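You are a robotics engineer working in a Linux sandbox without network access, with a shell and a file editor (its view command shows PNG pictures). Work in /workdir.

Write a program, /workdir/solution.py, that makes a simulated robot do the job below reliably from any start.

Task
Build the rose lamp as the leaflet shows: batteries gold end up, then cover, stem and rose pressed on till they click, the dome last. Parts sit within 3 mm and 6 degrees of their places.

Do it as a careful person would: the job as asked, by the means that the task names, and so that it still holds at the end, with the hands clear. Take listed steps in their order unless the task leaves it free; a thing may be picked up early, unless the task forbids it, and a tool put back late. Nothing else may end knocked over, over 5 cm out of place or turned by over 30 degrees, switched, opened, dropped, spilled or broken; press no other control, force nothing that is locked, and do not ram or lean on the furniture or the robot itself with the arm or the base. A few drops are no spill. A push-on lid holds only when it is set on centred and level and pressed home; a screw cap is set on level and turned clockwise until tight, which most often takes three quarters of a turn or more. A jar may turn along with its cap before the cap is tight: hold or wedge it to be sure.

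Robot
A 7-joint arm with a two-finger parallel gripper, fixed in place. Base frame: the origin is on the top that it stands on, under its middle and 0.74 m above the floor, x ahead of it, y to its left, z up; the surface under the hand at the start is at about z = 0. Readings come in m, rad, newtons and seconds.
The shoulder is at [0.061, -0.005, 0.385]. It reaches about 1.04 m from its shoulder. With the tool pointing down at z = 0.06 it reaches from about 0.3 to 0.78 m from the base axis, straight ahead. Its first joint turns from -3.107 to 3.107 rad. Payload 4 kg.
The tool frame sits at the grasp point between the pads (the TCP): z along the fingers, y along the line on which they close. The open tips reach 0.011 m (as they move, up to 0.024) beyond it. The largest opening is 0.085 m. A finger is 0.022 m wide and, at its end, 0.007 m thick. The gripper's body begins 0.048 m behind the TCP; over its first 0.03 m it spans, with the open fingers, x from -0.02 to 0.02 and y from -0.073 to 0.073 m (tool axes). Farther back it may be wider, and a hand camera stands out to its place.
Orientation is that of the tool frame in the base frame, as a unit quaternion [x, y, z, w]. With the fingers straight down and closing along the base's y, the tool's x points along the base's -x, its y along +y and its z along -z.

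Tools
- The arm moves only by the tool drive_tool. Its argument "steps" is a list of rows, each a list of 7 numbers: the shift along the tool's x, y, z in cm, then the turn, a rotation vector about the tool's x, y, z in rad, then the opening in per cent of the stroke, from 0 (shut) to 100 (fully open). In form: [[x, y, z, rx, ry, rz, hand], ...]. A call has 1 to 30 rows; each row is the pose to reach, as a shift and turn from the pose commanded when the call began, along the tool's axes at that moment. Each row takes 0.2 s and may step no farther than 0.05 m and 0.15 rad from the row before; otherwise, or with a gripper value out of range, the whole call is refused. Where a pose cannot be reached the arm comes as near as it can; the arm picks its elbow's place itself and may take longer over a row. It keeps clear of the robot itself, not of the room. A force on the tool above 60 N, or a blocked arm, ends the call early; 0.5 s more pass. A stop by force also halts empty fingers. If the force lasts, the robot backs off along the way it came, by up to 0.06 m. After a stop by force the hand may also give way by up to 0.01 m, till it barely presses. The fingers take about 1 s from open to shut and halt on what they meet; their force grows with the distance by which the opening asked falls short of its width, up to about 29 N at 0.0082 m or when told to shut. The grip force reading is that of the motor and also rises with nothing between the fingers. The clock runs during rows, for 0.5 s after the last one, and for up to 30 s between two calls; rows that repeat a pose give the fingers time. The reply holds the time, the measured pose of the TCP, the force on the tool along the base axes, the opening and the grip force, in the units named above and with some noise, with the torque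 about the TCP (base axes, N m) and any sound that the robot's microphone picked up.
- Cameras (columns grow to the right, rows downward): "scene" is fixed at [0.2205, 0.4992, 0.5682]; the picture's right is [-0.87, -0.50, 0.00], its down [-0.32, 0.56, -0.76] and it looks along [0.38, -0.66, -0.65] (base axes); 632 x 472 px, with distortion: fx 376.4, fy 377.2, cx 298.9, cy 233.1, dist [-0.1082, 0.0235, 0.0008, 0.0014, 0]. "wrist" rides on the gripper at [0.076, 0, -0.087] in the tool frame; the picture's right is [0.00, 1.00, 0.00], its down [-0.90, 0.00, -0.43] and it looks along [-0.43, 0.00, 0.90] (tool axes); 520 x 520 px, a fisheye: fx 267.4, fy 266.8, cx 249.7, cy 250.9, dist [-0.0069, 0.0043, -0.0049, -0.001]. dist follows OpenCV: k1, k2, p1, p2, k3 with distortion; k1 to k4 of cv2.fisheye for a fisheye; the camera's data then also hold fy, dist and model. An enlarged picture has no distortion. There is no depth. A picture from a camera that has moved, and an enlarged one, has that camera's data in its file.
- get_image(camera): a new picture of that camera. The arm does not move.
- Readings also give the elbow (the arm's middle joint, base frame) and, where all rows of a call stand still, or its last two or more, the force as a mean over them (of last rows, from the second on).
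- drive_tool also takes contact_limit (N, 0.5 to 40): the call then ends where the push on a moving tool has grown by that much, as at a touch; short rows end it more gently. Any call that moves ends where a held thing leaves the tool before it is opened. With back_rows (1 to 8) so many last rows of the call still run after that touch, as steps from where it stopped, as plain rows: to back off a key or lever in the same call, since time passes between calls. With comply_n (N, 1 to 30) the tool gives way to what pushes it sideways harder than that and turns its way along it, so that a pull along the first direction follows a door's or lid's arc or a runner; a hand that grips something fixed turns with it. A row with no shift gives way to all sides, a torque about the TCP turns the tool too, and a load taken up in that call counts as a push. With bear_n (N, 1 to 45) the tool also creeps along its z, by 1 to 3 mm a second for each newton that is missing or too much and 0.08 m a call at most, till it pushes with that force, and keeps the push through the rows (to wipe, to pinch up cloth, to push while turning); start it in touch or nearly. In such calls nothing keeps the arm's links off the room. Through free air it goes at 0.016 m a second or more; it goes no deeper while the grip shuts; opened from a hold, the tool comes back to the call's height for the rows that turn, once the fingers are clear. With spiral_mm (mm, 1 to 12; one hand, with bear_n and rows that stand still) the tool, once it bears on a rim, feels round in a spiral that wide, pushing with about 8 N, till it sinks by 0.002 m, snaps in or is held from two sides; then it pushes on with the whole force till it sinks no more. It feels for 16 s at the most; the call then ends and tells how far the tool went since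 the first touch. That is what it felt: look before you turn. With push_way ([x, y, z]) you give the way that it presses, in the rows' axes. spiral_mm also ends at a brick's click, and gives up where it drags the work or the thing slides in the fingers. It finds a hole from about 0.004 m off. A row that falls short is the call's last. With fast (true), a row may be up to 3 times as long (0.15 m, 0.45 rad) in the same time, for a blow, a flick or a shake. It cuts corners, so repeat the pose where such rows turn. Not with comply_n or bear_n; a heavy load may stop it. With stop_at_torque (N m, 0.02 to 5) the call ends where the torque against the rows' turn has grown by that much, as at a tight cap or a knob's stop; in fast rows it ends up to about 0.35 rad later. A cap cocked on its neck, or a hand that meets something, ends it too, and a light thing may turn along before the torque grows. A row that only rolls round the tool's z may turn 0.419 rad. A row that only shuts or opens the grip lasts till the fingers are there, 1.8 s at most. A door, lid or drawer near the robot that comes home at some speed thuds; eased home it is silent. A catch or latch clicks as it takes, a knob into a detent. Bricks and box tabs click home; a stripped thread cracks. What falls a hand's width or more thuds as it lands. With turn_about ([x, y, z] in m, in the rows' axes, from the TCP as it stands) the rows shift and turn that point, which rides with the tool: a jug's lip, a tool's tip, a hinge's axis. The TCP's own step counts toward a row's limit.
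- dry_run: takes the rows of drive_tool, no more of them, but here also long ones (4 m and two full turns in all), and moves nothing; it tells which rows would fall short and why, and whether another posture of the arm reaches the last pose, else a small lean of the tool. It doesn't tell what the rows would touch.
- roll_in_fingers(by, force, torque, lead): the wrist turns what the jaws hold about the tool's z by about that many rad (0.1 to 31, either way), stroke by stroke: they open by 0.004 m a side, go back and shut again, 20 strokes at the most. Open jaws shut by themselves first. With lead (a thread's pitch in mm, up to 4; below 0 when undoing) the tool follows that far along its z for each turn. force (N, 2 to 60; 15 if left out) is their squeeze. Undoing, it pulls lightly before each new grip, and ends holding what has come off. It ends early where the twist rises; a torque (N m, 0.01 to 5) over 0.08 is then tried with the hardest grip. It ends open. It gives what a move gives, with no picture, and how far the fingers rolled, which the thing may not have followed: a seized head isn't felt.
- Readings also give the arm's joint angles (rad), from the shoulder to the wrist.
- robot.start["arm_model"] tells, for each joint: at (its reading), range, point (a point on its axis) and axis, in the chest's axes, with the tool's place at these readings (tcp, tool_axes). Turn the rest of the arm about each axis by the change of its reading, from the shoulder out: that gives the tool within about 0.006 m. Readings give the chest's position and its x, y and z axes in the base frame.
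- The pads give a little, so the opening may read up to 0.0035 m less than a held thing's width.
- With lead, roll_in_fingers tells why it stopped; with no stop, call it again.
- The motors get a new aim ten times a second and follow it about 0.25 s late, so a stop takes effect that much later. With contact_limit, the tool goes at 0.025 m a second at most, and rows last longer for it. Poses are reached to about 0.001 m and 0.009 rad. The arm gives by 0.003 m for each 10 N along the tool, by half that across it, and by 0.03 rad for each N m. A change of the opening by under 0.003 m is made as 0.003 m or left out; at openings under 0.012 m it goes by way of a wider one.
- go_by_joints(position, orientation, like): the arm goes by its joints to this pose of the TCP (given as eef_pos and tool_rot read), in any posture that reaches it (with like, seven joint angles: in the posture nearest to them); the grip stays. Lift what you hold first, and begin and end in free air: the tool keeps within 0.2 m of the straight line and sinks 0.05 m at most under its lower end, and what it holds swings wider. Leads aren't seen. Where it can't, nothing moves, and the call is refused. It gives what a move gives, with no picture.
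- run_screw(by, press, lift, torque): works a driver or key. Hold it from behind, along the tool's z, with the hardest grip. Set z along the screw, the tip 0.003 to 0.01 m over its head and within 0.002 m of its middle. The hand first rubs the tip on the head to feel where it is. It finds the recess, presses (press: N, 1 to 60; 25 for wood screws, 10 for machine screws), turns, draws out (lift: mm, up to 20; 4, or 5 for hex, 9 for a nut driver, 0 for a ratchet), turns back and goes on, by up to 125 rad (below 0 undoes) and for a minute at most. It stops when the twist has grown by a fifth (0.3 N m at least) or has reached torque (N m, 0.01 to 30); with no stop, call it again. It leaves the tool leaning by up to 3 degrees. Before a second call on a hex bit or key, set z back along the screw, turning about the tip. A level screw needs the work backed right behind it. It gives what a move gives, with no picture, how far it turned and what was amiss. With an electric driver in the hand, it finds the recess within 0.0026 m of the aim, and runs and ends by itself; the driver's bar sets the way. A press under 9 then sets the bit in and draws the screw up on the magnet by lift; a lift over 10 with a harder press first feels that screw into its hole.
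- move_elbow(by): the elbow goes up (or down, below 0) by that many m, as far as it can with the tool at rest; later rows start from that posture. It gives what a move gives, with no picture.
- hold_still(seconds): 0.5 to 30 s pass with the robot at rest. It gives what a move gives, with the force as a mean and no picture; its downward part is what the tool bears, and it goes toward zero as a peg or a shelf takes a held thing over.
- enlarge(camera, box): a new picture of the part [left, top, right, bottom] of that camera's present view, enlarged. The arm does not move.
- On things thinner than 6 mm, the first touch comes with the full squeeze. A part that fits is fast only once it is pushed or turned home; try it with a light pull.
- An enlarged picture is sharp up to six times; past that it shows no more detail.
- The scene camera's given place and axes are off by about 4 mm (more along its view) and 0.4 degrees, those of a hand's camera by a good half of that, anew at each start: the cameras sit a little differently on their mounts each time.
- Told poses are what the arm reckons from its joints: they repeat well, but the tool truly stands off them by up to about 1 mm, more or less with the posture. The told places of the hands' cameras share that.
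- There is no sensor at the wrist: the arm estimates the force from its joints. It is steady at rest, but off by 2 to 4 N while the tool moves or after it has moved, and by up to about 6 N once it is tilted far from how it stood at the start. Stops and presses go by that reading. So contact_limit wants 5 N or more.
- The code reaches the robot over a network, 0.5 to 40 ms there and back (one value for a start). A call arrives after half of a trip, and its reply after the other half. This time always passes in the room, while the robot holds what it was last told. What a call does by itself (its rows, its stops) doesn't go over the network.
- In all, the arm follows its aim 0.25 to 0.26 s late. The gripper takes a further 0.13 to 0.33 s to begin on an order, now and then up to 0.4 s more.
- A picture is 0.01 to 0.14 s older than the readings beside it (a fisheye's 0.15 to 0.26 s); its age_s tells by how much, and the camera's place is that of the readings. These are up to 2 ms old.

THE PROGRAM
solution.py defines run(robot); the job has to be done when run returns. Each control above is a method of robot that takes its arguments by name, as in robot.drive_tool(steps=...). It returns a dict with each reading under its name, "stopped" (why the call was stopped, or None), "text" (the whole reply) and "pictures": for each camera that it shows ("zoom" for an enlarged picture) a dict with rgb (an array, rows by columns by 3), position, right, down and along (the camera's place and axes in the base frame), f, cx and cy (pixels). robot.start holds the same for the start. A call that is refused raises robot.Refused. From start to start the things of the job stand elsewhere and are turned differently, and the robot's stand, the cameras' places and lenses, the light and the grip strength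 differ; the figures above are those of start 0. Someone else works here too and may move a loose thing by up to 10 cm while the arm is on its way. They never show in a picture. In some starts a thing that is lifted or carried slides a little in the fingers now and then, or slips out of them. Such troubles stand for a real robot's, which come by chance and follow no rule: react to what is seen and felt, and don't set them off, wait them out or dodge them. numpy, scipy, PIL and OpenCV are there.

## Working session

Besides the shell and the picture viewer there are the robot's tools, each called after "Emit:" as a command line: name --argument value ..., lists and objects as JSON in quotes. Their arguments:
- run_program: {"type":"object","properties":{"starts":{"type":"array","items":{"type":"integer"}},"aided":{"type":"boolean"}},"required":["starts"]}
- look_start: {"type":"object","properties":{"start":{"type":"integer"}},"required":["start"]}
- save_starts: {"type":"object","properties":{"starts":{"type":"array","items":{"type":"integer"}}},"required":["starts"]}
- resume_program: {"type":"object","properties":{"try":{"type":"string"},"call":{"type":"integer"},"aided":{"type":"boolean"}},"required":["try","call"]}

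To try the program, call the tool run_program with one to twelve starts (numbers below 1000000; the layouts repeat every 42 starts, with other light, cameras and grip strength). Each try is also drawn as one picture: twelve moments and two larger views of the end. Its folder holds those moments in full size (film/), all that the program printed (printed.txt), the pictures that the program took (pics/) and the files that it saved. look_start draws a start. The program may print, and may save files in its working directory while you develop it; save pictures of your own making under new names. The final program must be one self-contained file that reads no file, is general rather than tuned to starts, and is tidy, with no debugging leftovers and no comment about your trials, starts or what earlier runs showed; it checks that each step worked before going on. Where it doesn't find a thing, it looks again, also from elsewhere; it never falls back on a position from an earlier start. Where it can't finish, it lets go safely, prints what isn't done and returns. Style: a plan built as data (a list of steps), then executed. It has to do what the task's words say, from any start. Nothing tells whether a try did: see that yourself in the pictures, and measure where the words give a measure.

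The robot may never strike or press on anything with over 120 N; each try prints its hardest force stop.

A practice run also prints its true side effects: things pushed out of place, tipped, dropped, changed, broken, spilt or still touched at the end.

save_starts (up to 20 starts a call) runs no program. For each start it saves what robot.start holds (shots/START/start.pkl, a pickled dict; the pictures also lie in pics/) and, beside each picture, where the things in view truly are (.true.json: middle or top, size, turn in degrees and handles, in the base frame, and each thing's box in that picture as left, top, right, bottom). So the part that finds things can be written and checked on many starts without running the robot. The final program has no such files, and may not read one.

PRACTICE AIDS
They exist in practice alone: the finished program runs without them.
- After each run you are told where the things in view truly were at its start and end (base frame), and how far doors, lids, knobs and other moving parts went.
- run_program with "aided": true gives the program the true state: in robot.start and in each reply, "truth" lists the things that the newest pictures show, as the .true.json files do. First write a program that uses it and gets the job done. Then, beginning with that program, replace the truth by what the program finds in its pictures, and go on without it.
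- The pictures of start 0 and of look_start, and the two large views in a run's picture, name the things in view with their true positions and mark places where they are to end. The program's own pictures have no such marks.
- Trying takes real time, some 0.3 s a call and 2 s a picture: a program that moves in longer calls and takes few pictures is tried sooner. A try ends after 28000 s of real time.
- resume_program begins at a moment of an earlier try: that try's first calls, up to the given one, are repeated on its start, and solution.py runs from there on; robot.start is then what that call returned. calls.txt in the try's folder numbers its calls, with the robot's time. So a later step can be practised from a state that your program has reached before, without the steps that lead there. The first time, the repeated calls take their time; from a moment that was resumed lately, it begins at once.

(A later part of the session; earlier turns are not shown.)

```bash
cd /workdir && ls && ls runs | tail -20 && wc -l src/*.py && cat src/j_job.py
```

```text
__pycache__
build.sh
dev
pics
runs
sheet.py
shots
solution.py
src
start0
tab.py
tmp
008_start23
009_start8
010_start0
010_start10
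010_start13
010_start16
010_start20
010_start21
010_start23
010_start27
010_start29
010_start3
010_start5
010_start6
011_start0
012_start8
013_start0
013_start20
013_start23
013_start3
  164 src/a_geom.py
  191 src/b_arm.py
  143 src/c_cam.py
  173 src/d_shape.py
   99 src/e_kit.py
  164 src/f_find.py
  134 src/g_room.py
  130 src/h_plan.py
  204 src/i_scout.py
  264 src/j_job.py
 1666 total


# ---------------------------------------------------------------- the job

# gates:  the heights above its seat at which the part's foot passes into something narrow
# forces: the pushes (N) that are tried in turn to bring it home
Step = namedtuple("Step", "title part seat gates forces clicks")

PLAN = [
    *[Step("stand battery %d in its well, gold end up" % (k + 1), "battery", Pose(well + 0.006 * UP), (0.034,), (7,), False)
      for k, well in enumerate(WELLS)],
    Step("press the cover on", "cover", Pose(FELT * UP), (0.023, 0.006), (16, 20, 24), True),
    Step("press the stem on", "stem", Pose(0.060 * UP), (0.011,), (14, 18, 22), True),
    *[Step("push leaf %d into its slot" % (k + 1), "leaf", Pose(slot + 0.022 * UP), (0.012,), (9, 12), False)
      for k, slot in enumerate(SLOTS)],
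    Step("press the rose on", "rose", Pose(0.093 * UP), (0.011,), (14, 18, 22), True),
    Step("set the dome over it all", "dome", Pose(0.027 * UP), (0.108, 0.007), (5,), False),
]


class Builder:
    """Carries out the steps of the plan."""

    def __init__(self, robot):
        self.scout = Scout(robot)
        self.arm, self.eye, self.room = self.scout.arm, self.scout.eye, self.scout.room

    def seat(self, step):
        if self.room.base is None:
            raise Trouble("the base is not to be found")
        return self.room.base.pose @ step.seat

    def fetch(self, step):
        """Picks up a part for a step or, where it can't be got at, the part that is in the way."""
        room, seat = self.room, self.seat(step)

        def effort(thing):
            move = Planner(room, thing).move(thing.pose, seat)
            return move.cost if move else np.inf

        if not room.loose(step.part):
            raise Trouble("no %s is to be found" % step.part)
        thing = min(room.loose(step.part), key=effort)
        near = [other for other in room.things if other.seat is None and other is not thing
                and np.linalg.norm(other.centre - thing.centre) < other.radius + thing.radius + 0.03]
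        if not all(self.scout.measure(other) for other in [other for other in near if not other.views] + [thing]):
            raise Trouble("a part is no longer where it was")
        for slack in (0.0, 0.0015, 0.003):
            move = Planner(room, thing, slack=slack).next_move(seat)
            if move:
                return self.pick(thing, move)
            for other in near:
                if other.name not in ("base", "leaf") and Planner(room, thing, other, slack).next_move(seat):
                    move = Planner(room, other, slack=slack).next_move(None)
                    if move:
                        return self.pick(other, move)
        raise Trouble("the %s can't be got at" % step.part)

    def pick(self, thing, move):
        arm, room, scout = self.arm, self.room, self.scout
        hold = move.stance.tool.inv() @ thing.pose
        scout.travel(move.stance.tool.raised(HOP))
        arm.grip(move.stance.opening)
        view = self.eye.zoom(thing.centre, thing.radius + 0.015)
        if not scout.is_there(thing, view):
            raise Trouble("the %s is no longer where it was" % thing.name)
        scout.refit(thing, thing.views + [view], 0.003)
        tool = thing.pose @ hold.inv()
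        arm.settle(tool.raised(HOP - 0.01))
        arm.feel(tool, 7, 0.002)
        if arm.pose.p[2] > tool.p[2] + 0.002:
            raise Trouble("the fingers met something beside the %s" % thing.name)
        miss = arm.pose.inv() @ tool
        width = arm.grip(0.0)
        if not max(0.001, move.grasp.width - 0.005) < width < move.grasp.width + 0.004:
            arm.grip(move.stance.opening)
            raise Trouble("the fingers did not shut on the %s" % thing.name)
        hold = Pose(miss.p * [1, 0, 1], rot_y(turn_of(miss.R)[1])) @ hold
        room.held, room.grasp = thing, Grasp(hold.inv(), move.grasp.width, 0.0)
        arm.follow(room.ascent(arm.pose, arm.pose.p[2] + HOP, 0.005)[1:])

    def check_hold(self, view):
        """Corrects how the part sits in the fingers, where it may have slid or turned."""
        room, tool = self.room, self.arm.pose
        thing = room.held
        pads = tool @ Pose([0, 0, tip_reach(room.grasp.width) - 0.008])
        held = tool @ room.grasp.tool.inv()
        pose, share = fit_outline(thing.kind.shape, held, [view], [0.001, 0.0003, 0.001, 0.005, 0.02, 0.005], pads, 0.004,
                                  room.screens(thing))
        thing.pose, room.grasp = pose, room.grasp._replace(tool=pose.inv() @ tool)

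    def tool_for(self, target, near):
        """The tool pose, close to a given one, that brings the held part to a target."""
        hold = self.room.grasp.tool.inv()
        R = swing((near @ hold).axis, target.axis) @ near.R
        if self.room.held.name == "leaf":
            R = rot_z(wrap(2 * (target.yaw - Pose(UP, R @ hold.R).yaw)) / 2) @ R
        return Pose(target.p - R @ hold.p, R)

    def line_up(self, step, tool):
        """Looks at the base and the held part together. Gives the tool's pose with the part in its seat."""
        room, scout = self.room, self.scout
        before = room.base.pose
        view = self.eye.zoom(before.at((step.seat.p + FELT * UP) / 2), 0.075)
        self.check_hold(view)
        share = scout.refit(room.base, [scout.masked(view)], 0.004)
        if share < 0.3 or np.linalg.norm(room.base.pose.p - before.p) > 0.004:
            room.set_base(before)
            scout.measure(room.base)
            raise Trouble("the base is no longer where it was")
        goal = self.tool_for(self.seat(step), tool)
        if np.linalg.norm(goal.p - tool.p) > 0.005 or angle_between(goal.axis, tool.axis) > 0.08:
            raise Trouble("the %s has slid in the fingers" % step.part)
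        return goal

    def insert(self, step, stance):
        """Lowers the held part into its seat and pushes it home."""
        arm, tool = self.arm, stance.tool
        self.scout.travel(tool.raised(step.gates[0] + 0.02))
        for gate in step.gates:
            if gate == step.gates[0]:
                tool = self.line_up(step, tool)
            if arm.feel(tool.raised(gate + 0.004), 7, 0.002):
                raise Trouble("the %s met something on its way down" % step.part)
            tool = self.line_up(step, tool)
            arm.settle(tool.raised(gate + 0.003))
        arm.clicked = False
        arm.feel(tool.raised(-0.001), 9, 0.001)
        if arm.pose.p[2] > tool.p[2] + max(gate - 0.003, gate / 2):
            arm.bear(step.forces[0], spiral_mm=4)
        for force in step.forces:
            if not arm.clicked and (step.clicks or arm.pose.p[2] > tool.p[2] + 0.001):
                arm.bear(force)
        if not arm.clicked and arm.pose.p[2] > tool.p[2] + max(0.004, gate / 3):
            raise Trouble("the %s does not go in" % step.part)

    def release(self, opening):
        arm, room = self.arm, self.room
        room.held.pose = arm.pose @ room.grasp.tool.inv()
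        room.held = room.grasp = None
        arm.grip(opening)
        self.back_off()

    def back_off(self):
        """Goes straight up from the work and narrows the empty fingers."""
        arm = self.arm
        if arm.pose.p[2] < 0.25:
            arm.follow(self.room.ascent(arm.pose, arm.pose.p[2] + HOP, 0.01)[1:])
        if self.room.held is None:
            arm.asked = NARROW

    def put_down(self, move):
        arm, thing = self.arm, self.room.held
        tool = move.stance.tool
        self.scout.travel(tool.raised(HOP))
        self.check_hold(self.eye.zoom(arm.pose.at(self.room.grasp.tool.inv().at([0, 0, thing.length / 2])), thing.radius + 0.01))
        tool = self.tool_for(move.end, tool)
        arm.feel(tool.raised(0.006), 7, 0.003) or arm.feel(tool.raised(-0.002), 5, 0.0007)
        self.release(move.stance.opening)
        thing.pose, thing.floor, thing.views = move.end, 0.0, []

    def press_down(self, step, thing):
        """Presses on a part's top with the shut fingers till it clicks."""
        arm = self.arm
        top = Grasp(Pose([0, 0, thing.length + tip_reach(0)], aim(0)), 0.0, 0.0)
        stance = Planner(self.room, thing).stance(top, self.seat(step))
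        if stance:
            self.scout.travel(stance.tool.raised(0.025))
            arm.grip(0.0)
            arm.feel(stance.tool.raised(-0.002), 9, 0.001)
            for force in (*step.forces, 30):
                if not arm.clicked:
                    arm.bear(force)
            self.back_off()

    def is_seated(self, step, thing):
        """Looks whether a part sits within 3 mm and 6 degrees of its place."""
        room, scout = self.room, self.scout
        views = scout.close_views(thing, (thing.centre + room.base.centre) / 2, 0.075 + 0.2 * thing.length)
        scout.refit(room.base, views, 0.004)
        seat = thing.pose
        leeway = [0.002, 0.002, 0.002, 0.04, 0.04, 0.04 if thing.name == "leaf" else 1e-4]
        pose, share = fit_outline(thing.kind.shape, seat, views, leeway, seat, 0.006, room.screens(thing))
        seen = Thing(thing.name, pose)
        off, tilt = np.linalg.norm(seen.centre - thing.centre), angle_between(pose.axis, UP)
        if share > 0.25 and off < 0.003 and tilt < rad(6):
            return True
        thing.pose = pose
        return False

    def deliver(self, step):
        """Takes the held part to its seat or, for a new grasp, to the table."""
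        room = self.room
        thing = room.held
        seat = self.seat(step) if thing.name == step.part else None
        move = Planner(room, thing, slack=0.002).next_move(seat)
        if move is None:
            raise Trouble("there is no place for the %s as it is held" % thing.name)
        if move.end is not seat:
            return self.put_down(move)
        self.insert(step, move.stance)
        thing.seat = step.seat
        self.release(move.stance.opening)

    def confirm(self, step, thing):
        """Makes sure that a part sits in its place and, if it has to, that it has clicked."""
        thing.pose = self.seat(step)
        if step.clicks and not self.arm.clicked:
            self.press_down(step, thing)
        seated = self.is_seated(step, thing)
        if not (self.arm.clicked if step.clicks else seated):
            thing.seat = None
            raise Trouble("the %s does not sit right" % thing.name)
        thing.pose = self.seat(step)

    def recover(self):
        """After a mishap: finds out whether the hand still holds its part, and gets clear of the work."""
        arm, room = self.arm, self.room
        arm.drive([arm.pose] * 4)
        if room.held and arm.opening < room.grasp.width / 2:
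            room.things.remove(room.held)
            room.held = room.grasp = None
        self.back_off()

    def perform(self, step):
        room = self.room
        for _ in range(20):
            try:
                placed = [thing for thing in room.things if thing.seat is step.seat]
                if placed:
                    return self.confirm(step, placed[0])
                self.scout.take_stock()
                if room.held is None:
                    self.fetch(step)
                self.deliver(step)
            except Trouble as trouble:
                print("%s: %s" % (step.title, trouble))
                self.recover()
        raise Trouble("it failed too often")

    def let_go(self):
        """Puts down what is still held and takes the hand well clear."""
        arm, room = self.arm, self.room
        if room.held:
            move = Planner(room, room.held, slack=0.003).next_move(None)
            if move:
                self.put_down(move)
        if arm.pose.p[2] < 0.25:
            arm.follow(room.ascent(arm.pose, 0.25)[1:])


def run(robot):
    builder, to_do = Builder(robot), list(PLAN)
    try:
        builder.scout.take_stock(builder.scout.find_fixtures())
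        while to_do:
            builder.perform(to_do[0])
            print("Done:", to_do.pop(0).title)
    except (Trouble, robot.Refused) as trouble:
        print("Stopped: %s. Not done: %s." % (trouble, "; ".join(step.title for step in to_do)))
    try:
        builder.let_go()
    except (Trouble, robot.Refused) as trouble:
        print("The hand could not get clear: %s." % trouble)
```

```bash
cd /workdir && cat src/i_scout.py src/g_room.py
```

```text
# ---------------------------------------------------------------- looking round

HIGH = 0.19  # at this height the empty hand passes over every part, wherever that stands
NARROW = 0.016  # fingers that are open this far hide little


class Scout:
    """Takes the hand through the room and keeps what is known of the room true."""

    def __init__(self, robot):
        self.arm = Arm(robot)
        self.eye = Eye(self.arm)
        self.room = Room(self.arm.chain)
        self.calibrated = False

    def travel(self, goal, lowest=0.0):
        arm = self.arm
        path = self.room.route(arm.pose, goal, arm.opening, lowest)
        if path is None:
            raise Trouble("no clear way leads there")
        arm.follow(path)
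        if arm.raise_elbow() or np.linalg.norm(arm.pose.p - goal.p) > 0.002:
            arm.go(goal)
        if np.linalg.norm(arm.pose.p - goal.p) > 0.005 or angle_between(arm.pose.R[0], goal.R[0]) > 0.05:
            raise Trouble("the arm did not get there")

    def visit(self, point, distances, sights=(), thing=None, lowest=0.0):
        """Goes to where the camera sees a point. Gives the line of sight, or None where there is no such place."""
        arm = self.arm
        for tool, _ in zip(self.room.viewpoints(point, distances, arm.pose, arm.opening, sights, thing), range(8)):
            if self.room.route(arm.pose, tool, arm.opening, lowest):
                self.travel(tool, lowest)
                return unit(point - tool.at(CAMERA.p))
        return None

    def masked(self, view):
        """A picture in which what is held counts as part of the hand."""
        room = self.room
        if room.held:
            room.held.pose = self.arm.pose @ room.grasp.tool.inv()
            view.hand += room.held.solids()
        return view

    def overviews(self, spots):
        """Whole pictures from high over some spots."""
        views = []
        for spot in spots:
            if self.visit(spot * [1, 1, 0], (0.22, 0.27, 0.32), lowest=HIGH) is not None:
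                views.append(self.masked(self.eye.whole()))
        return views

    def close_views(self, thing, point, radius, count=2):
        """Enlarged pictures of the place round a point, from different sides."""
        views, sights = [], []
        for k in range(count):
            distances = (0.19, 0.24) if k == 2 else (0.075, 0.1, 0.13, 0.17, 0.22)
            far = np.linalg.norm((self.arm.pose.p - point)[:2]) > 0.15
            sight = self.visit(point, distances, sights, thing, HIGH * far)
            if sight is not None:
                sights.append(sight)
                views.append(self.masked(self.eye.zoom(point, radius)))
        if not views:
            raise Trouble("the %s can't be seen from anywhere" % thing.name)
        return views

    def find_fixtures(self):
        """Finds the table, the board and the leaflet, keeping above the leaflet and below the shelf."""
        arm, room, chain = self.arm, self.room, self.arm.chain
        pictures = arm.robot.start["pictures"]
        board, score = find_board([View(pictures["scene"]), self.eye.view(pictures["wrist"])])
        bearing = chain.inward(board.p if score > 0.5 else arm.pose.p) + np.pi
        arm.asked = NARROW
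        views = []
        for reach, turns in ((0.5, (-0.25, 0.0, 0.25)), (0.38, (0.8, 0.4, -0.4, -0.8))):
            for turn in turns:
                spot = chain.shoulder * [1, 1, 0] + reach * level(bearing + turn) + 0.29 * UP
                station = Pose(spot, aim(chain.inward(spot) - 1.2 * np.sign(turn)))
                arm.follow(chain.arc(arm.pose, station, arm.q) + [station])
                arm.raise_elbow()
                views.append(self.eye.whole())
            room.table = find_table(views)
            (room.board, score), (room.leaflet, other) = find_board(views), find_leaflet(views, room.table)
            if min(score, other) > 0.55:
                self.place_board(views)
                return views
        raise Trouble("the parts board and the leaflet are not to be seen")

    def place_board(self, views):
        room = self.room
        blockers = [s for thing in room.things if thing is not room.held for s in thing.solids()]
        for again in (False, True):
            pose, score = find_board(views) if again else (room.board, 1.0)
            pose, share = fit_outline(BOARD_SHAPE, pose, views, [0.005, 0.005, 1e-5, 1e-5, 1e-5, 0.03], blockers=blockers)
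            if score > 0.55 and share > 0.4:
                room.board = pose
                return

    def search(self, views, thing=None):
        return Search(self.room, views, [other for other in self.room.things if other not in (thing, self.room.held)])

    def refit(self, thing, views, reach=0.005, mount=None):
        """Corrects the pose of a resting thing by its outline. Gives the share of the outline that is seen."""
        turns = thing.name in ("base", "leaf") or abs(thing.pose.axis[2]) < 0.95
        leeway = [0.004, 0.004, 1e-5, 1e-4, 1e-4, (0.03 if thing.name == "base" else 0.15) if turns else 1e-4]
        pose, share = fit_outline(thing.kind.shape, thing.pose, views, leeway, Pose(thing.centre), reach,
                                  self.room.screens(thing), mount)
        if thing.name == "base":
            self.room.set_base(pose)
        thing.pose = pose
        return share

    def turn_base(self, views):
        """Finds how the base is turned, by its empty wells and slots and by what stands in the others."""
        room, search = self.room, Search(self.room, views, [])
        fitted = room.fitted()
        covered = any(thing.name == "cover" for thing in fitted)
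        holes = [well + DECK * UP for well in WELLS if not covered] + [slot + FELT * UP for slot in SLOTS]
        holes = [hole for hole in holes if all(np.linalg.norm((hole - thing.seat.p)[:2]) > 0.005 for thing in fitted)]
        shown = [thing for thing in fitted if thing.name == "leaf" or (thing.name == "battery" and not covered)]

        def score(yaw):
            pose = Pose(room.base.pose.p, rot_z(yaw))
            dark = sum(sample(view.colour("hole"), view.pixels(pose.at(holes))[None]).sum() for view in views) if holes else 0
            return dark / len(views) + sum(search.likeness(Thing(thing.name, pose @ thing.seat)) for thing in shown)

        yaws = rad(np.arange(0, 360, 2))
        scores = np.array([score(yaw) for yaw in yaws])
        scores = sum(np.roll(scores, k) for k in (-2, -1, 0, 1, 2))
        room.set_base(Pose(room.base.pose.p, rot_z(yaws[scores.argmax()])))

    def turn_stem(self, stem, views):
        """Puts a lying stem the right way round: its light is paler than its plug."""
        ends = [stem.pose.at(np.linspace(*span, 8)[:, None] * UP) for span in ((0.003, 0.009), (0.035, 0.041))]
        plug, light = (np.mean([np.median(sample(view.rgb, view.pixels(end)[None])) for view in views]) for end in ends)
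        if plug > light:
            stem.pose = stem.pose @ Pose(stem.length * UP, rot_y(np.pi))

    def measure(self, thing):
        """Looks closely at a thing and corrects its pose. One that isn't there is forgotten."""
        first = thing.name == "base" and not self.calibrated
        for _ in range(3):
            aimed = thing.centre
            views = self.close_views(thing, aimed, thing.radius + 0.015, 4 if first else 2)
            search = self.search(views, thing)
            options = [search.polish(thing)] + search.candidates(thing.name, thing.middle, thing.radius + 0.03)
            score, found = max(options, key=lambda pair: pair[0])
            if score < 0.25:
                break
            thing.pose, thing.floor, thing.views = found.pose, found.floor, views
            if thing.name == "base":
                self.refit(thing, views, 0.008)
                self.turn_base(views)
            if np.linalg.norm(thing.centre - aimed) > 0.012:
                continue
            if self.refit(thing, views, mount=self.eye.mount if first else None) < 0.12 or score < 0.35:
                break
            self.calibrated |= first
            if thing.name == "stem" and abs(thing.pose.axis[2]) < 0.7:
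                self.turn_stem(thing, views)
            return True
        self.room.things.remove(thing)
        return False

    def is_there(self, thing, view):
        """Whether a close picture shows a thing where it is thought to be, as far as it can tell."""
        search = self.search([view], thing)
        score, found = search.polish(thing)
        near = np.linalg.norm(found.middle - thing.middle) < 0.005
        return search.agreement(thing, view) is None or (score > 0.25 and near)

    def find_missing(self, views):
        """Adds the parts that the pictures show and the room lacks, and looks closely at the doubtful ones."""
        room, search, doubtful = self.room, self.search(views), []
        for name in KIT:
            for score, thing in search.candidates(name) if room.missing(name) else []:
                apart = all(Solids(other.solids()).gap(thing.middle[None])[0] > 0.004
                            for other in room.things if other.seat is None and other is not room.held)
                if score > 0.28 and apart and room.missing(name):
                    room.things.append(thing)
                    search.accept(thing)
                    if score < 0.45 or name == "base" or len(views) == 1:
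                        doubtful.append(thing)
        for thing in doubtful:
            self.measure(thing)

    def take_stock(self, views=()):
        """Checks that the board and every part are where they were, and looks for whatever isn't."""
        room = self.room
        resting = [thing for thing in room.things if thing.seat is None and thing is not room.held]
        if resting:
            views = self.overviews(spread([room.board.p] + [thing.centre for thing in resting], 0.2))
            self.place_board(views)
        for thing in resting:
            search = self.search(views, thing)
            if max((search.agreement(thing, view) or 0 for view in views), default=0) < 0.3:
                self.measure(thing)
        corners = room.board.at([[x * BOARD[0], y * BOARD[1], 0] for x, y in ((1, 1), (1, -1), (-1, -1), (-1, 1))])
        for spots in (corners, None, room.table_spots(0.25), None, room.table_spots(0.15)):
            if not any(map(room.missing, KIT)):
                break
            views = [*views, *self.overviews([] if spots is None else spots)][-16:]
            self.find_missing([self.eye.scene()] if spots is None else views)


# ---------------------------------------------------------------- the room and the ways through it

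class Room:
    """What is known to stand where."""

    def __init__(self, chain):
        self.chain = chain
        self.board = self.leaflet = self.table = None
        self.things = []
        self.held = self.grasp = None

    @property
    def base(self):
        return next((thing for thing in self.things if thing.name == "base"), None)

    def loose(self, name):
        return [thing for thing in self.things if thing.name == name and thing.seat is None]

    def fitted(self):
        return [thing for thing in self.things if thing.seat is not None]

    def missing(self, name):
        return KIT[name].count - sum(thing.name == name for thing in self.things)

    def set_base(self, pose):
        self.base.pose = pose
        for thing in self.fitted():
            thing.pose = pose @ thing.seat

    def fixtures(self):
        """The table, the robot's stand, the board, and the leaflet with the wall and the shelf behind it."""
        stand = Pose(self.chain.shoulder * [1, 1, 0])
        solids = [solid(ORIGIN, (-3, -3, -1), (3, 3, 0)), solid(stand, (-0.14, -0.14, 0), (0.14, 0.14, 0.05), True),
                  solid(stand, (-0.07, -0.07, 0), (0.07, 0.07, 0.45), True),
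                  solid(self.board, -BOARD, BOARD + BOARD_TOP * UP)]
        if self.leaflet:
            slope = self.leaflet @ Pose([0, 0, 0], spin([rad(55), 0, 0]))
            solids += [solid(slope, (-0.235, -0.01, -0.3), (0.235, 0.335, 0.004)),
                       solid(self.leaflet, (-3, 0.18, -1), (3, 2, 2)), solid(self.leaflet, (-3, -0.02, 0.7), (3, 2, 2))]
        return solids

    def solids(self, *without):
        standing = [thing for thing in self.things if thing not in (self.held, *without)]
        return self.fixtures() + [s for thing in standing for s in thing.solids()]

    def screens(self, thing):
        """The solids that may hide a thing."""
        return self.solids(thing, *[other for other in self.things if other.name == "dome"])[3:]

    def load(self):
        """Points on what is held, in the tool's axes."""
        return self.grasp.tool.inv().at(self.held.points()) if self.held else None

    def may_rest(self, spot, floor):
        """Whether there is something of this height under a spot."""
        if np.hypot(spot[0], spot[1]) > 1.05:
            return False
        if self.leaflet:
            x, y, _ = self.leaflet.inv().at(spot)
            if y > (0.002 if abs(x) < 0.23 else 0.19):
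                return False
        if floor in (FELT, DECK):
            away = np.linalg.norm((spot - self.base.pose.p)[:2]) if self.base else 1.0
            return away < 0.028 if floor == DECK else 0.024 < away < 0.055
        beyond = np.max(np.abs(self.board.inv().at(spot)[:2]) - BOARD[:2])
        return (beyond < 0) == (floor == BOARD_TOP)

    def clearance(self, obstacles, tool, opening, load=None):
        """The room to spare round the hand and the forearm, and round a load given as points in the tool's axes."""
        if self.chain.joints(tool) is None:
            return -1.0
        points, needs = hand_points(round(opening, 3))
        gaps = [obstacles.gap(tool.at(points)) - needs, obstacles.gap(self.chain.forearm(tool)) - 0.06]
        return float(np.concatenate(gaps + ([] if load is None else [obstacles.gap(tool.at(load))])).min())

    def ascent(self, pose, height, stride=0.02):
        """Poses that lead up to a height, drawn toward the arm's base where its reach runs out."""
        path = [pose]
        for step in line(pose, pose.raised(height - pose.p[2]), stride) if height > pose.p[2] else []:
            pose = pose.raised(step.p[2] - pose.p[2])
            while self.chain.stretch(pose) > 0.986:
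                pose = pose.moved(0.002 * level(self.chain.inward(pose.p)))
            path.append(pose)
        return path

    def route(self, start, end, opening, lowest=0.0):
        """Poses that lead up, across at the lowest height that is clear, and down again."""
        obstacles, load = Solids(self.solids()), self.load()
        for height in np.arange(max(lowest, min(start.p[2], end.p[2])), 0.4, 0.015):
            up, down = self.ascent(start, height), self.ascent(end, height)[::-1]
            across = self.chain.arc(up[-1], down[0])
            if across and all(self.clearance(obstacles, pose, opening, load) > 0.012 for pose in up[-1:] + across[::-1]):
                return (up[1:] + up[-1:] if up[1:] else []) + across + down + down[1:][-1:]
        return None

    def viewpoints(self, point, distances, here, opening, sights=(), thing=None):
        """Tool poses from which the camera sees a point, the best first: near, and aslant, and from
        another side than the earlier sights, and not along a leaf's edge."""
        inward, now = self.chain.inward(point), self.chain.joints(here)
        obstacles, screens, load = Solids(self.solids()), Solids(self.screens(thing)), self.load()
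        options = []
        for distance, lean, turn in product(distances, (0, 0.35, 0.7, -0.35), np.arange(-2.4, 2.5, 0.4)):
            R = rot_z(inward) @ rot_y(lean) @ aim(turn)
            tool = Pose(point - distance * R[:, 2], R)
            ease = self.chain.ease(tool)
            if ease > 0.25:
                eye = tool.at(CAMERA.p)
                sight = unit(point - eye)
                cost = (8 * distance + 0.5 * abs(lean) + max(0, 0.5 - ease) + 2 * max(0, 0.4 - angle_between(sight, -UP))
                        + 3 * sum(max(0, 0.75 - angle_between(sight, other)) for other in sights)
                        + (0 if now is None else 0.1 * np.abs(self.chain.joints(tool) - now).sum())
                        + 2 * screens.hide(eye, point[None] + 0.004 * UP)[0])
                if thing and thing.name == "leaf":
                    cost += 4 * max(0, 0.5 - abs(sight @ thing.pose.R[:, 0]))
                options.append((cost, len(options), tool))
        return (tool for _, _, tool in sorted(options) if self.clearance(obstacles, tool, opening, load) > 0.015)

    def table_spots(self, apart):
        """Spots all over the table, as far as the arm reaches."""
        inside = cv2.distanceTransform(self.table, cv2.DIST_L2, 3) * CELL > 0.05
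        away = np.linalg.norm((GRID - self.chain.shoulder)[..., :2], axis=2)
        spots = spread(GRID[::4, ::4][(inside & (away > 0.3) & (away < 0.8))[::4, ::4]], apart)
        return sorted(spots, key=lambda spot: wrap(self.chain.inward(spot) + np.pi))

    def free_spots(self, thing):
        """Places on the bare table, easy to reach and with room round them, the handiest first."""
        inside = cv2.distanceTransform(self.table, cv2.DIST_L2, 3) * CELL
        spots, inside = GRID[::6, ::6].reshape(-1, 3), inside[::6, ::6].ravel()
        room = np.minimum(Solids(self.solids(thing)[1:]).gap(spots + 0.01 * UP), inside)
        cost = (4 * np.abs(np.linalg.norm((spots - self.chain.shoulder)[:, :2], axis=1) - 0.52)
                + np.linalg.norm(spots - thing.centre, axis=1) + 12 * np.maximum(0, 0.09 - room))
        return spread([spots[k] for k in np.argsort(cost) if room[k] > thing.radius + 0.015][:80], 0.08)[:4]
```

```bash
cd /workdir && cat src/a_geom.py src/b_arm.py
```

```text
"""Builds the rose lamp: finds the parts with the wrist camera and fits them as the leaflet shows."""
from collections import namedtuple
from functools import lru_cache
from itertools import product

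import cv2
import numpy as np
from scipy.spatial.transform import Rotation

rad = np.radians
UP = np.array([0.0, 0.0, 1.0])


class Trouble(Exception):
    """A step did not work out; it may be tried again."""


# ---------------------------------------------------------------- geometry

def unit(v):
    v = np.asarray(v, float)
    return v / np.maximum(np.linalg.norm(v, axis=-1, keepdims=True), 1e-12)


def wrap(angle):
    return (angle + np.pi) % (2 * np.pi) - np.pi


def spin(vector):
    return Rotation.from_rotvec(vector).as_matrix()


def turn_of(matrix):
    return Rotation.from_matrix(matrix).as_rotvec()


def rot_y(a):
    return np.array([[np.cos(a), 0, np.sin(a)], [0, 1, 0], [-np.sin(a), 0, np.cos(a)]])


def rot_z(a):
    return np.array([[np.cos(a), -np.sin(a), 0], [np.sin(a), np.cos(a), 0], [0, 0, 1]])


def level(heading):
    return np.array([np.cos(heading), np.sin(heading), 0.0])


def angle_between(a, b):
    return float(np.arccos(np.clip(unit(a) @ unit(b), -1, 1)))


def swing(a, b):
    """The shortest rotation that takes direction a to direction b."""
    axis = np.cross(a, b)
    if np.linalg.norm(axis) < 1e-9:
        axis = np.cross(a, [0.6, 0.8, 0.0])
    return spin(unit(axis) * angle_between(a, b))


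def aim(heading, pitch=0.0, roll=0.0):
    """Tool axes. The camera faces the heading; pitch swings the fingers from straight down
    toward the heading and roll swings them to its left."""
    return rot_z(heading) @ rot_y(-pitch) @ spin([roll, 0, 0]) @ np.diag([-1.0, 1.0, -1.0])


class Pose:
    """A place p and axes R (columns)."""

    def __init__(self, p, R=None):
        self.p = np.array(p, float)
        self.R = np.eye(3) if R is None else np.array(R, float)

    def __matmul__(self, other):
        return Pose(self.at(other.p), self.R @ other.R)

    def at(self, points):
        return np.asarray(points, float) @ self.R.T + self.p

    def inv(self):
        return Pose(-self.R.T @ self.p, self.R.T)

    def moved(self, shift):
        return Pose(self.p + shift, self.R)

    def raised(self, height):
        return self.moved(height * UP)

    @property
    def axis(self):
        return self.R[:, 2]

    @property
    def yaw(self):
        return float(np.arctan2(self.R[1, 0], self.R[0, 0]))


ORIGIN = Pose([0, 0, 0])


def line(a, b, stride=0.03, twist=0.12):
    """Evenly spaced poses from a (left out) to b."""
    turn = turn_of(a.R.T @ b.R)
    n = int(max(1, np.ceil(np.linalg.norm(b.p - a.p) / stride), np.ceil(np.linalg.norm(turn) / twist)))
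    return [Pose(a.p + (b.p - a.p) * k / n, a.R @ spin(turn * k / n)) for k in range(1, n + 1)]


def spread(spots, apart):
    """Those of the spots that lie this far from all that were taken before them."""
    taken = []
    for spot in spots:
        if all(np.linalg.norm((spot - other)[:2]) > apart for other in taken):
            taken.append(spot)
    return taken


def solid(pose, low, high, rounded=False):
    """A block, or a cylinder along z, from low to high in the axes of a pose.
    It is kept as slabs: rows of a normal, the offset of the middle and half the thickness."""
    half = np.abs(np.subtract(high, low)) / 2
    normals, halves = np.eye(3), half
    if rounded:
        normals = np.array([level(t) for t in np.arange(6) * np.pi / 6] + [UP])
        halves = [half[0]] * 6 + [half[2]]
    normals = normals @ pose.R.T
    return np.column_stack([normals, normals @ pose.at(np.add(low, high) / 2), halves])


def skin(front, back, step, rounded=False):
    """Points on a tapering block, or a cone, between two rectangles (x from, x to, y from, y to, z)."""
    front, back = np.array(front, float), np.array(back, float)
    points = []
    for x0, x1, y0, y1, z in np.linspace(front, back, 1 + int(np.ceil(abs(front[4] - back[4]) / step))):
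        u, v = (a.ravel() for a in np.meshgrid(*[np.linspace(-1, 1, 1 + int(np.ceil(abs(size) / step)))
                                                 for size in (x1 - x0, y1 - y0)]))
        out = np.maximum(np.abs(u), np.abs(v))
        if rounded:
            u, v = np.array([u, v]) * out / np.maximum(np.hypot(u, v), 1e-9)
        layer = np.column_stack([x0 + (x1 - x0) * (u + 1) / 2, y0 + (y1 - y0) * (v + 1) / 2, np.full(len(u), z)])
        points.append(layer[out == 1] if points else layer)
    return np.vstack(points)


class Solids:
    """Several solids, to keep away from or to be hidden by."""

    def __init__(self, solids):
        slabs = np.array([np.resize(s, (7, 5)) for s in solids], np.float32)
        self.normals, self.offsets, self.halves = slabs[..., :3], slabs[..., 3:4], slabs[..., 4:]

    def gap(self, points):
        """How far each point is from the nearest solid, at the least."""
        outside = self.normals @ points.T.astype(np.float32)
        outside -= self.offsets
        np.abs(outside, out=outside)
        outside -= self.halves
        return outside.max(axis=1).min(axis=0)

    def hide(self, eye, points, margin=0.0008):
        """Which points lie in or behind a solid as seen from the eye."""
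        start, way = self.normals @ eye[:, None] - self.offsets, self.normals @ (points - eye).T + 1e-12
        a, b = (-self.halves - margin - start) / way, (self.halves + margin - start) / way
        enter, leave = np.minimum(a, b).max(axis=1), np.maximum(a, b).min(axis=1)
        return np.any((enter < leave) & (enter < 1) & (enter > 0), axis=0)


# ---------------------------------------------------------------- the arm

STROKE = 0.085
PAD = 0.011  # half the width of a finger
CAMERA = Pose([0.076, 0, -0.087], rot_y(-np.arcsin(0.43)) @ rot_z(np.pi / 2))


def tip_reach(opening):
    """How far the fingertips reach beyond the TCP; they swing forward as they shut."""
    return np.sqrt(0.0575 ** 2 - (opening / 2 - 0.0057) ** 2) - 0.0333


def hand_blocks(opening):
    """What the camera sees of the fingers and the palm, as blocks in the tool's axes."""
    y, z = opening / 2, tip_reach(opening)
    links = ((PAD, 0.007, 0.0, 0.038), (0.009, 0.014, 0.006, 0.04), (0.015, 0.031, 0.036, 0.06))
    blocks = [((-x, side * y, z - far), (x, side * (y + thick), z - near))
              for side in (-1, 1) for x, thick, near, far in links]
    return blocks + [((-0.02, -0.073, -0.095), (0.02, 0.073, -0.048))]


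@lru_cache(maxsize=None)
def hand_points(opening):
    """Points on the hand, its camera and the wrist, and the room that each of them needs (drawn in mm)."""
    y, z = 500 * opening, 1000 * tip_reach(opening)
    wide = 63 + 0.25 * y
    finger = [(skin((-11, 11, y, y + 7, z), (-11, 11, y, y + 7, z - 38), 5), 0),
              (skin((-7.5, 7.5, y + 7, y + 13, z - 6.5), (-13.5, 13.5, y + 7, y + 32, z - 45), 6), 0),
              (skin((-14, 14, y, y + 32, z - 45), (-20, 20, 0, wide, -70), 9), 1),
              (skin((-20, 20, 0, wide, -70), (-20, 20, 0, wide - 8, -88), 10), 1)]
    parts = finger + [(points * [1, -1, 1], room) for points, room in finger] + [
        (skin((-12, 12, -20, 20, -48), (-38, 38, -40, 40, -100), 9, True), 1),
        (skin((-38, 38, -38, 38, -100), (-38, 38, -38, 38, -200), 14, True), 3),
        (skin((-42, 42, -42, 42, -200), (-50, 50, -50, 50, -360), 22, True), 8),
        (skin((-55, -30, -18, 18, -84), (-55, -30, -18, 18, -121), 10), 1),
        (skin((72, 90, -15, 15, -83), (58, 98, -15, 15, -100), 9), 2),
        (skin((50, 98, -15, 15, -105), (33, 85, -15, 15, -125), 12), 2),
        (skin((33, 79, -46, 46, -132), (33, 79, -46, 46, -173), 14), 3)]
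    return (np.vstack([points for points, _ in parts]) / 1000,
            np.concatenate([np.full(len(points), room / 1000) for points, room in parts]))


class Chain:
    """Closed-form kinematics of the arm with its elbow straight up."""

    def __init__(self, start):
        model = start["arm_model"]
        points = np.array(model["point"])
        self.shoulder = np.array(start["chest position"]) + [points[0][0], points[0][1], 0.0]
        self.upper = np.linalg.norm(points[3] - points[1])
        self.fore = np.linalg.norm(points[5] - points[3])
        self.hand = np.linalg.norm(np.array(model["tcp"]) - points[5])
        self.low, self.high = np.array(model["range"]).T

    def pose(self, q):
        R = rot_z(q[0]) @ rot_y(q[1])
        p = self.shoulder + self.upper * R[:, 2]
        R = R @ rot_z(-q[2]) @ rot_y(q[3])
        p = p + self.fore * R[:, 2]
        R = R @ rot_z(-q[4]) @ rot_y(q[5]) @ rot_z(np.pi - q[6])
        return Pose(p + self.hand * R[:, 2], R)

    def joints(self, pose):
        """Joint angles for a tool pose, or None beyond the reach."""
        w = pose.p - self.hand * pose.axis - self.shoulder
        far = np.linalg.norm(w)
        bend = (far ** 2 - self.upper ** 2 - self.fore ** 2) / (2 * self.upper * self.fore)
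        if abs(bend) >= 1:
            return None
        q1, q4 = np.arctan2(w[1], w[0]), np.arccos(bend)
        q2 = np.arccos(w[2] / far) - np.arctan2(self.fore * np.sin(q4), self.upper + self.fore * bend)
        M = (rot_z(q1) @ rot_y(q2 + q4)).T @ pose.R
        return np.array([q1, q2, 0.0, q4, -np.arctan2(M[1, 2], M[0, 2]), np.arccos(np.clip(M[2, 2], -1, 1)),
                         wrap(np.pi - np.arctan2(M[2, 1], -M[2, 0]))])

    def stretch(self, pose):
        """The share of the arm's length that a pose takes."""
        return np.linalg.norm(pose.p - self.hand * pose.axis - self.shoulder) / (self.upper + self.fore)

    def ease(self, pose):
        """How far (rad) a pose is from the ends of the joints and from singular postures."""
        q = self.joints(pose)
        if q is None:
            return -1.0
        wrist = pose.p - self.hand * pose.axis - self.shoulder
        return min(np.min(q - self.low), np.min(self.high - q), q[3] - 0.25, q[5] - 0.15, 2.2 - abs(q[4]),
                   1.9 - abs(q[0]), 5 * (np.hypot(*wrist[:2]) - 0.2))

    def forearm(self, pose):
        """Points from the elbow to the wrist."""
        q = self.joints(pose)
        elbow = self.shoulder + self.upper * (rot_z(q[0]) @ rot_y(q[1]))[:, 2]
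        return np.linspace(elbow, pose.p - self.hand * pose.axis, 5)

    def inward(self, point):
        """The heading from a point to the arm's base."""
        return float(np.arctan2(self.shoulder[1] - point[1], self.shoulder[0] - point[0]))

    def arc(self, a, b, qa=None):
        """Poses from a to b along which the joints turn evenly and the height changes evenly."""
        qa, qb = self.joints(a) if qa is None else qa, self.joints(b)
        if qa is None or qb is None:
            return None
        n = 1 + int(np.abs(qb - qa).max() / 0.25)
        while True:
            shares = np.linspace(0, 1, n + 1)
            path = [self.pose(qa + s * (qb - qa)) for s in shares]
            path = [pose.raised(a.p[2] + s * (b.p[2] - a.p[2]) - pose.p[2]) for s, pose in zip(shares, path)]
            longest = max(max(np.linalg.norm(u.p - v.p) / 0.035, np.linalg.norm(turn_of(u.R.T @ v.R)) / 0.13)
                          for u, v in zip(path, path[1:]))
            if longest <= 1:
                return path[1:]
            n = int(n * longest) + 1


class Arm:
    """Moves the tool through poses and keeps the newest readings."""

    def __init__(self, robot):
        self.robot = robot
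        self.chain = Chain(robot.start)
        self.now = robot.start
        self.asked = STROKE
        self.clicked = False

    @property
    def pose(self):
        return Pose(self.now["eef_pos"], Rotation.from_quat(self.now["tool_rot"]).as_matrix())

    @property
    def q(self):
        return np.array(self.now["joint angles"])

    @property
    def opening(self):
        return self.now["opening"]

    def drive(self, poses, **options):
        """One call through the poses. Tells why it was stopped, if it was."""
        back = self.pose.inv()
        hand = float(np.clip(100 * self.asked / STROKE, 0, 100))
        steps = [[*map(float, 100 * step.p), *map(float, turn_of(step.R)), hand] for step in (back @ p for p in poses)]
        self.now = self.robot.drive_tool(steps=steps, **options)
        self.clicked |= any(sound in str(self.now.get("heard")) for sound in ("snap", "click"))
        return self.now["stopped"]

    def follow(self, path):
        """Drives through the poses, in as few calls as the rows' limits allow."""
        while path:
            here = self.pose
            path = line(here, path[0], 0.048, 0.145) + path[1:]
            n = 1
            while n < min(30, len(path)) and np.linalg.norm(turn_of(here.R.T @ path[n].R)) < 2.9:
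                n += 1
            if self.drive(path[:n]):
                raise Trouble("the arm was stopped: %s" % self.now["stopped"])
            path = path[n:]

    def go(self, pose, stride=0.03):
        self.follow(line(self.pose, pose, stride) + [pose])

    def settle(self, pose):
        """Goes to a pose nearby as exactly as the arm can."""
        self.go(pose, 0.01)
        for _ in range(3):
            if np.linalg.norm(self.pose.p - pose.p) > 0.0003:
                self.follow([pose] * 2)

    def bear(self, force, **options):
        """Pushes straight down with this force for a while."""
        way = [float(x) for x in -self.pose.R[2]]
        return self.drive([self.pose] * 10, bear_n=force, push_way=way, **options)

    def feel(self, pose, limit, stride):
        """Creeps toward a pose till the push on the tool has grown by the limit. Tells whether it did."""
        path = line(self.pose, pose, stride) + [pose]
        return any(self.drive(path[k:k + 30], contact_limit=limit) for k in range(0, len(path), 30))

    def raise_elbow(self):
        """Brings the elbow back up if it has drifted aside. Tells whether it had."""
        drifted = abs(self.q[2]) > 0.3
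        if drifted:
            self.now = self.robot.move_elbow(by=0.3)
        return drifted

    def grip(self, opening):
        self.asked = min(opening, STROKE)
        self.drive([self.pose] * 2)
        return self.opening
```

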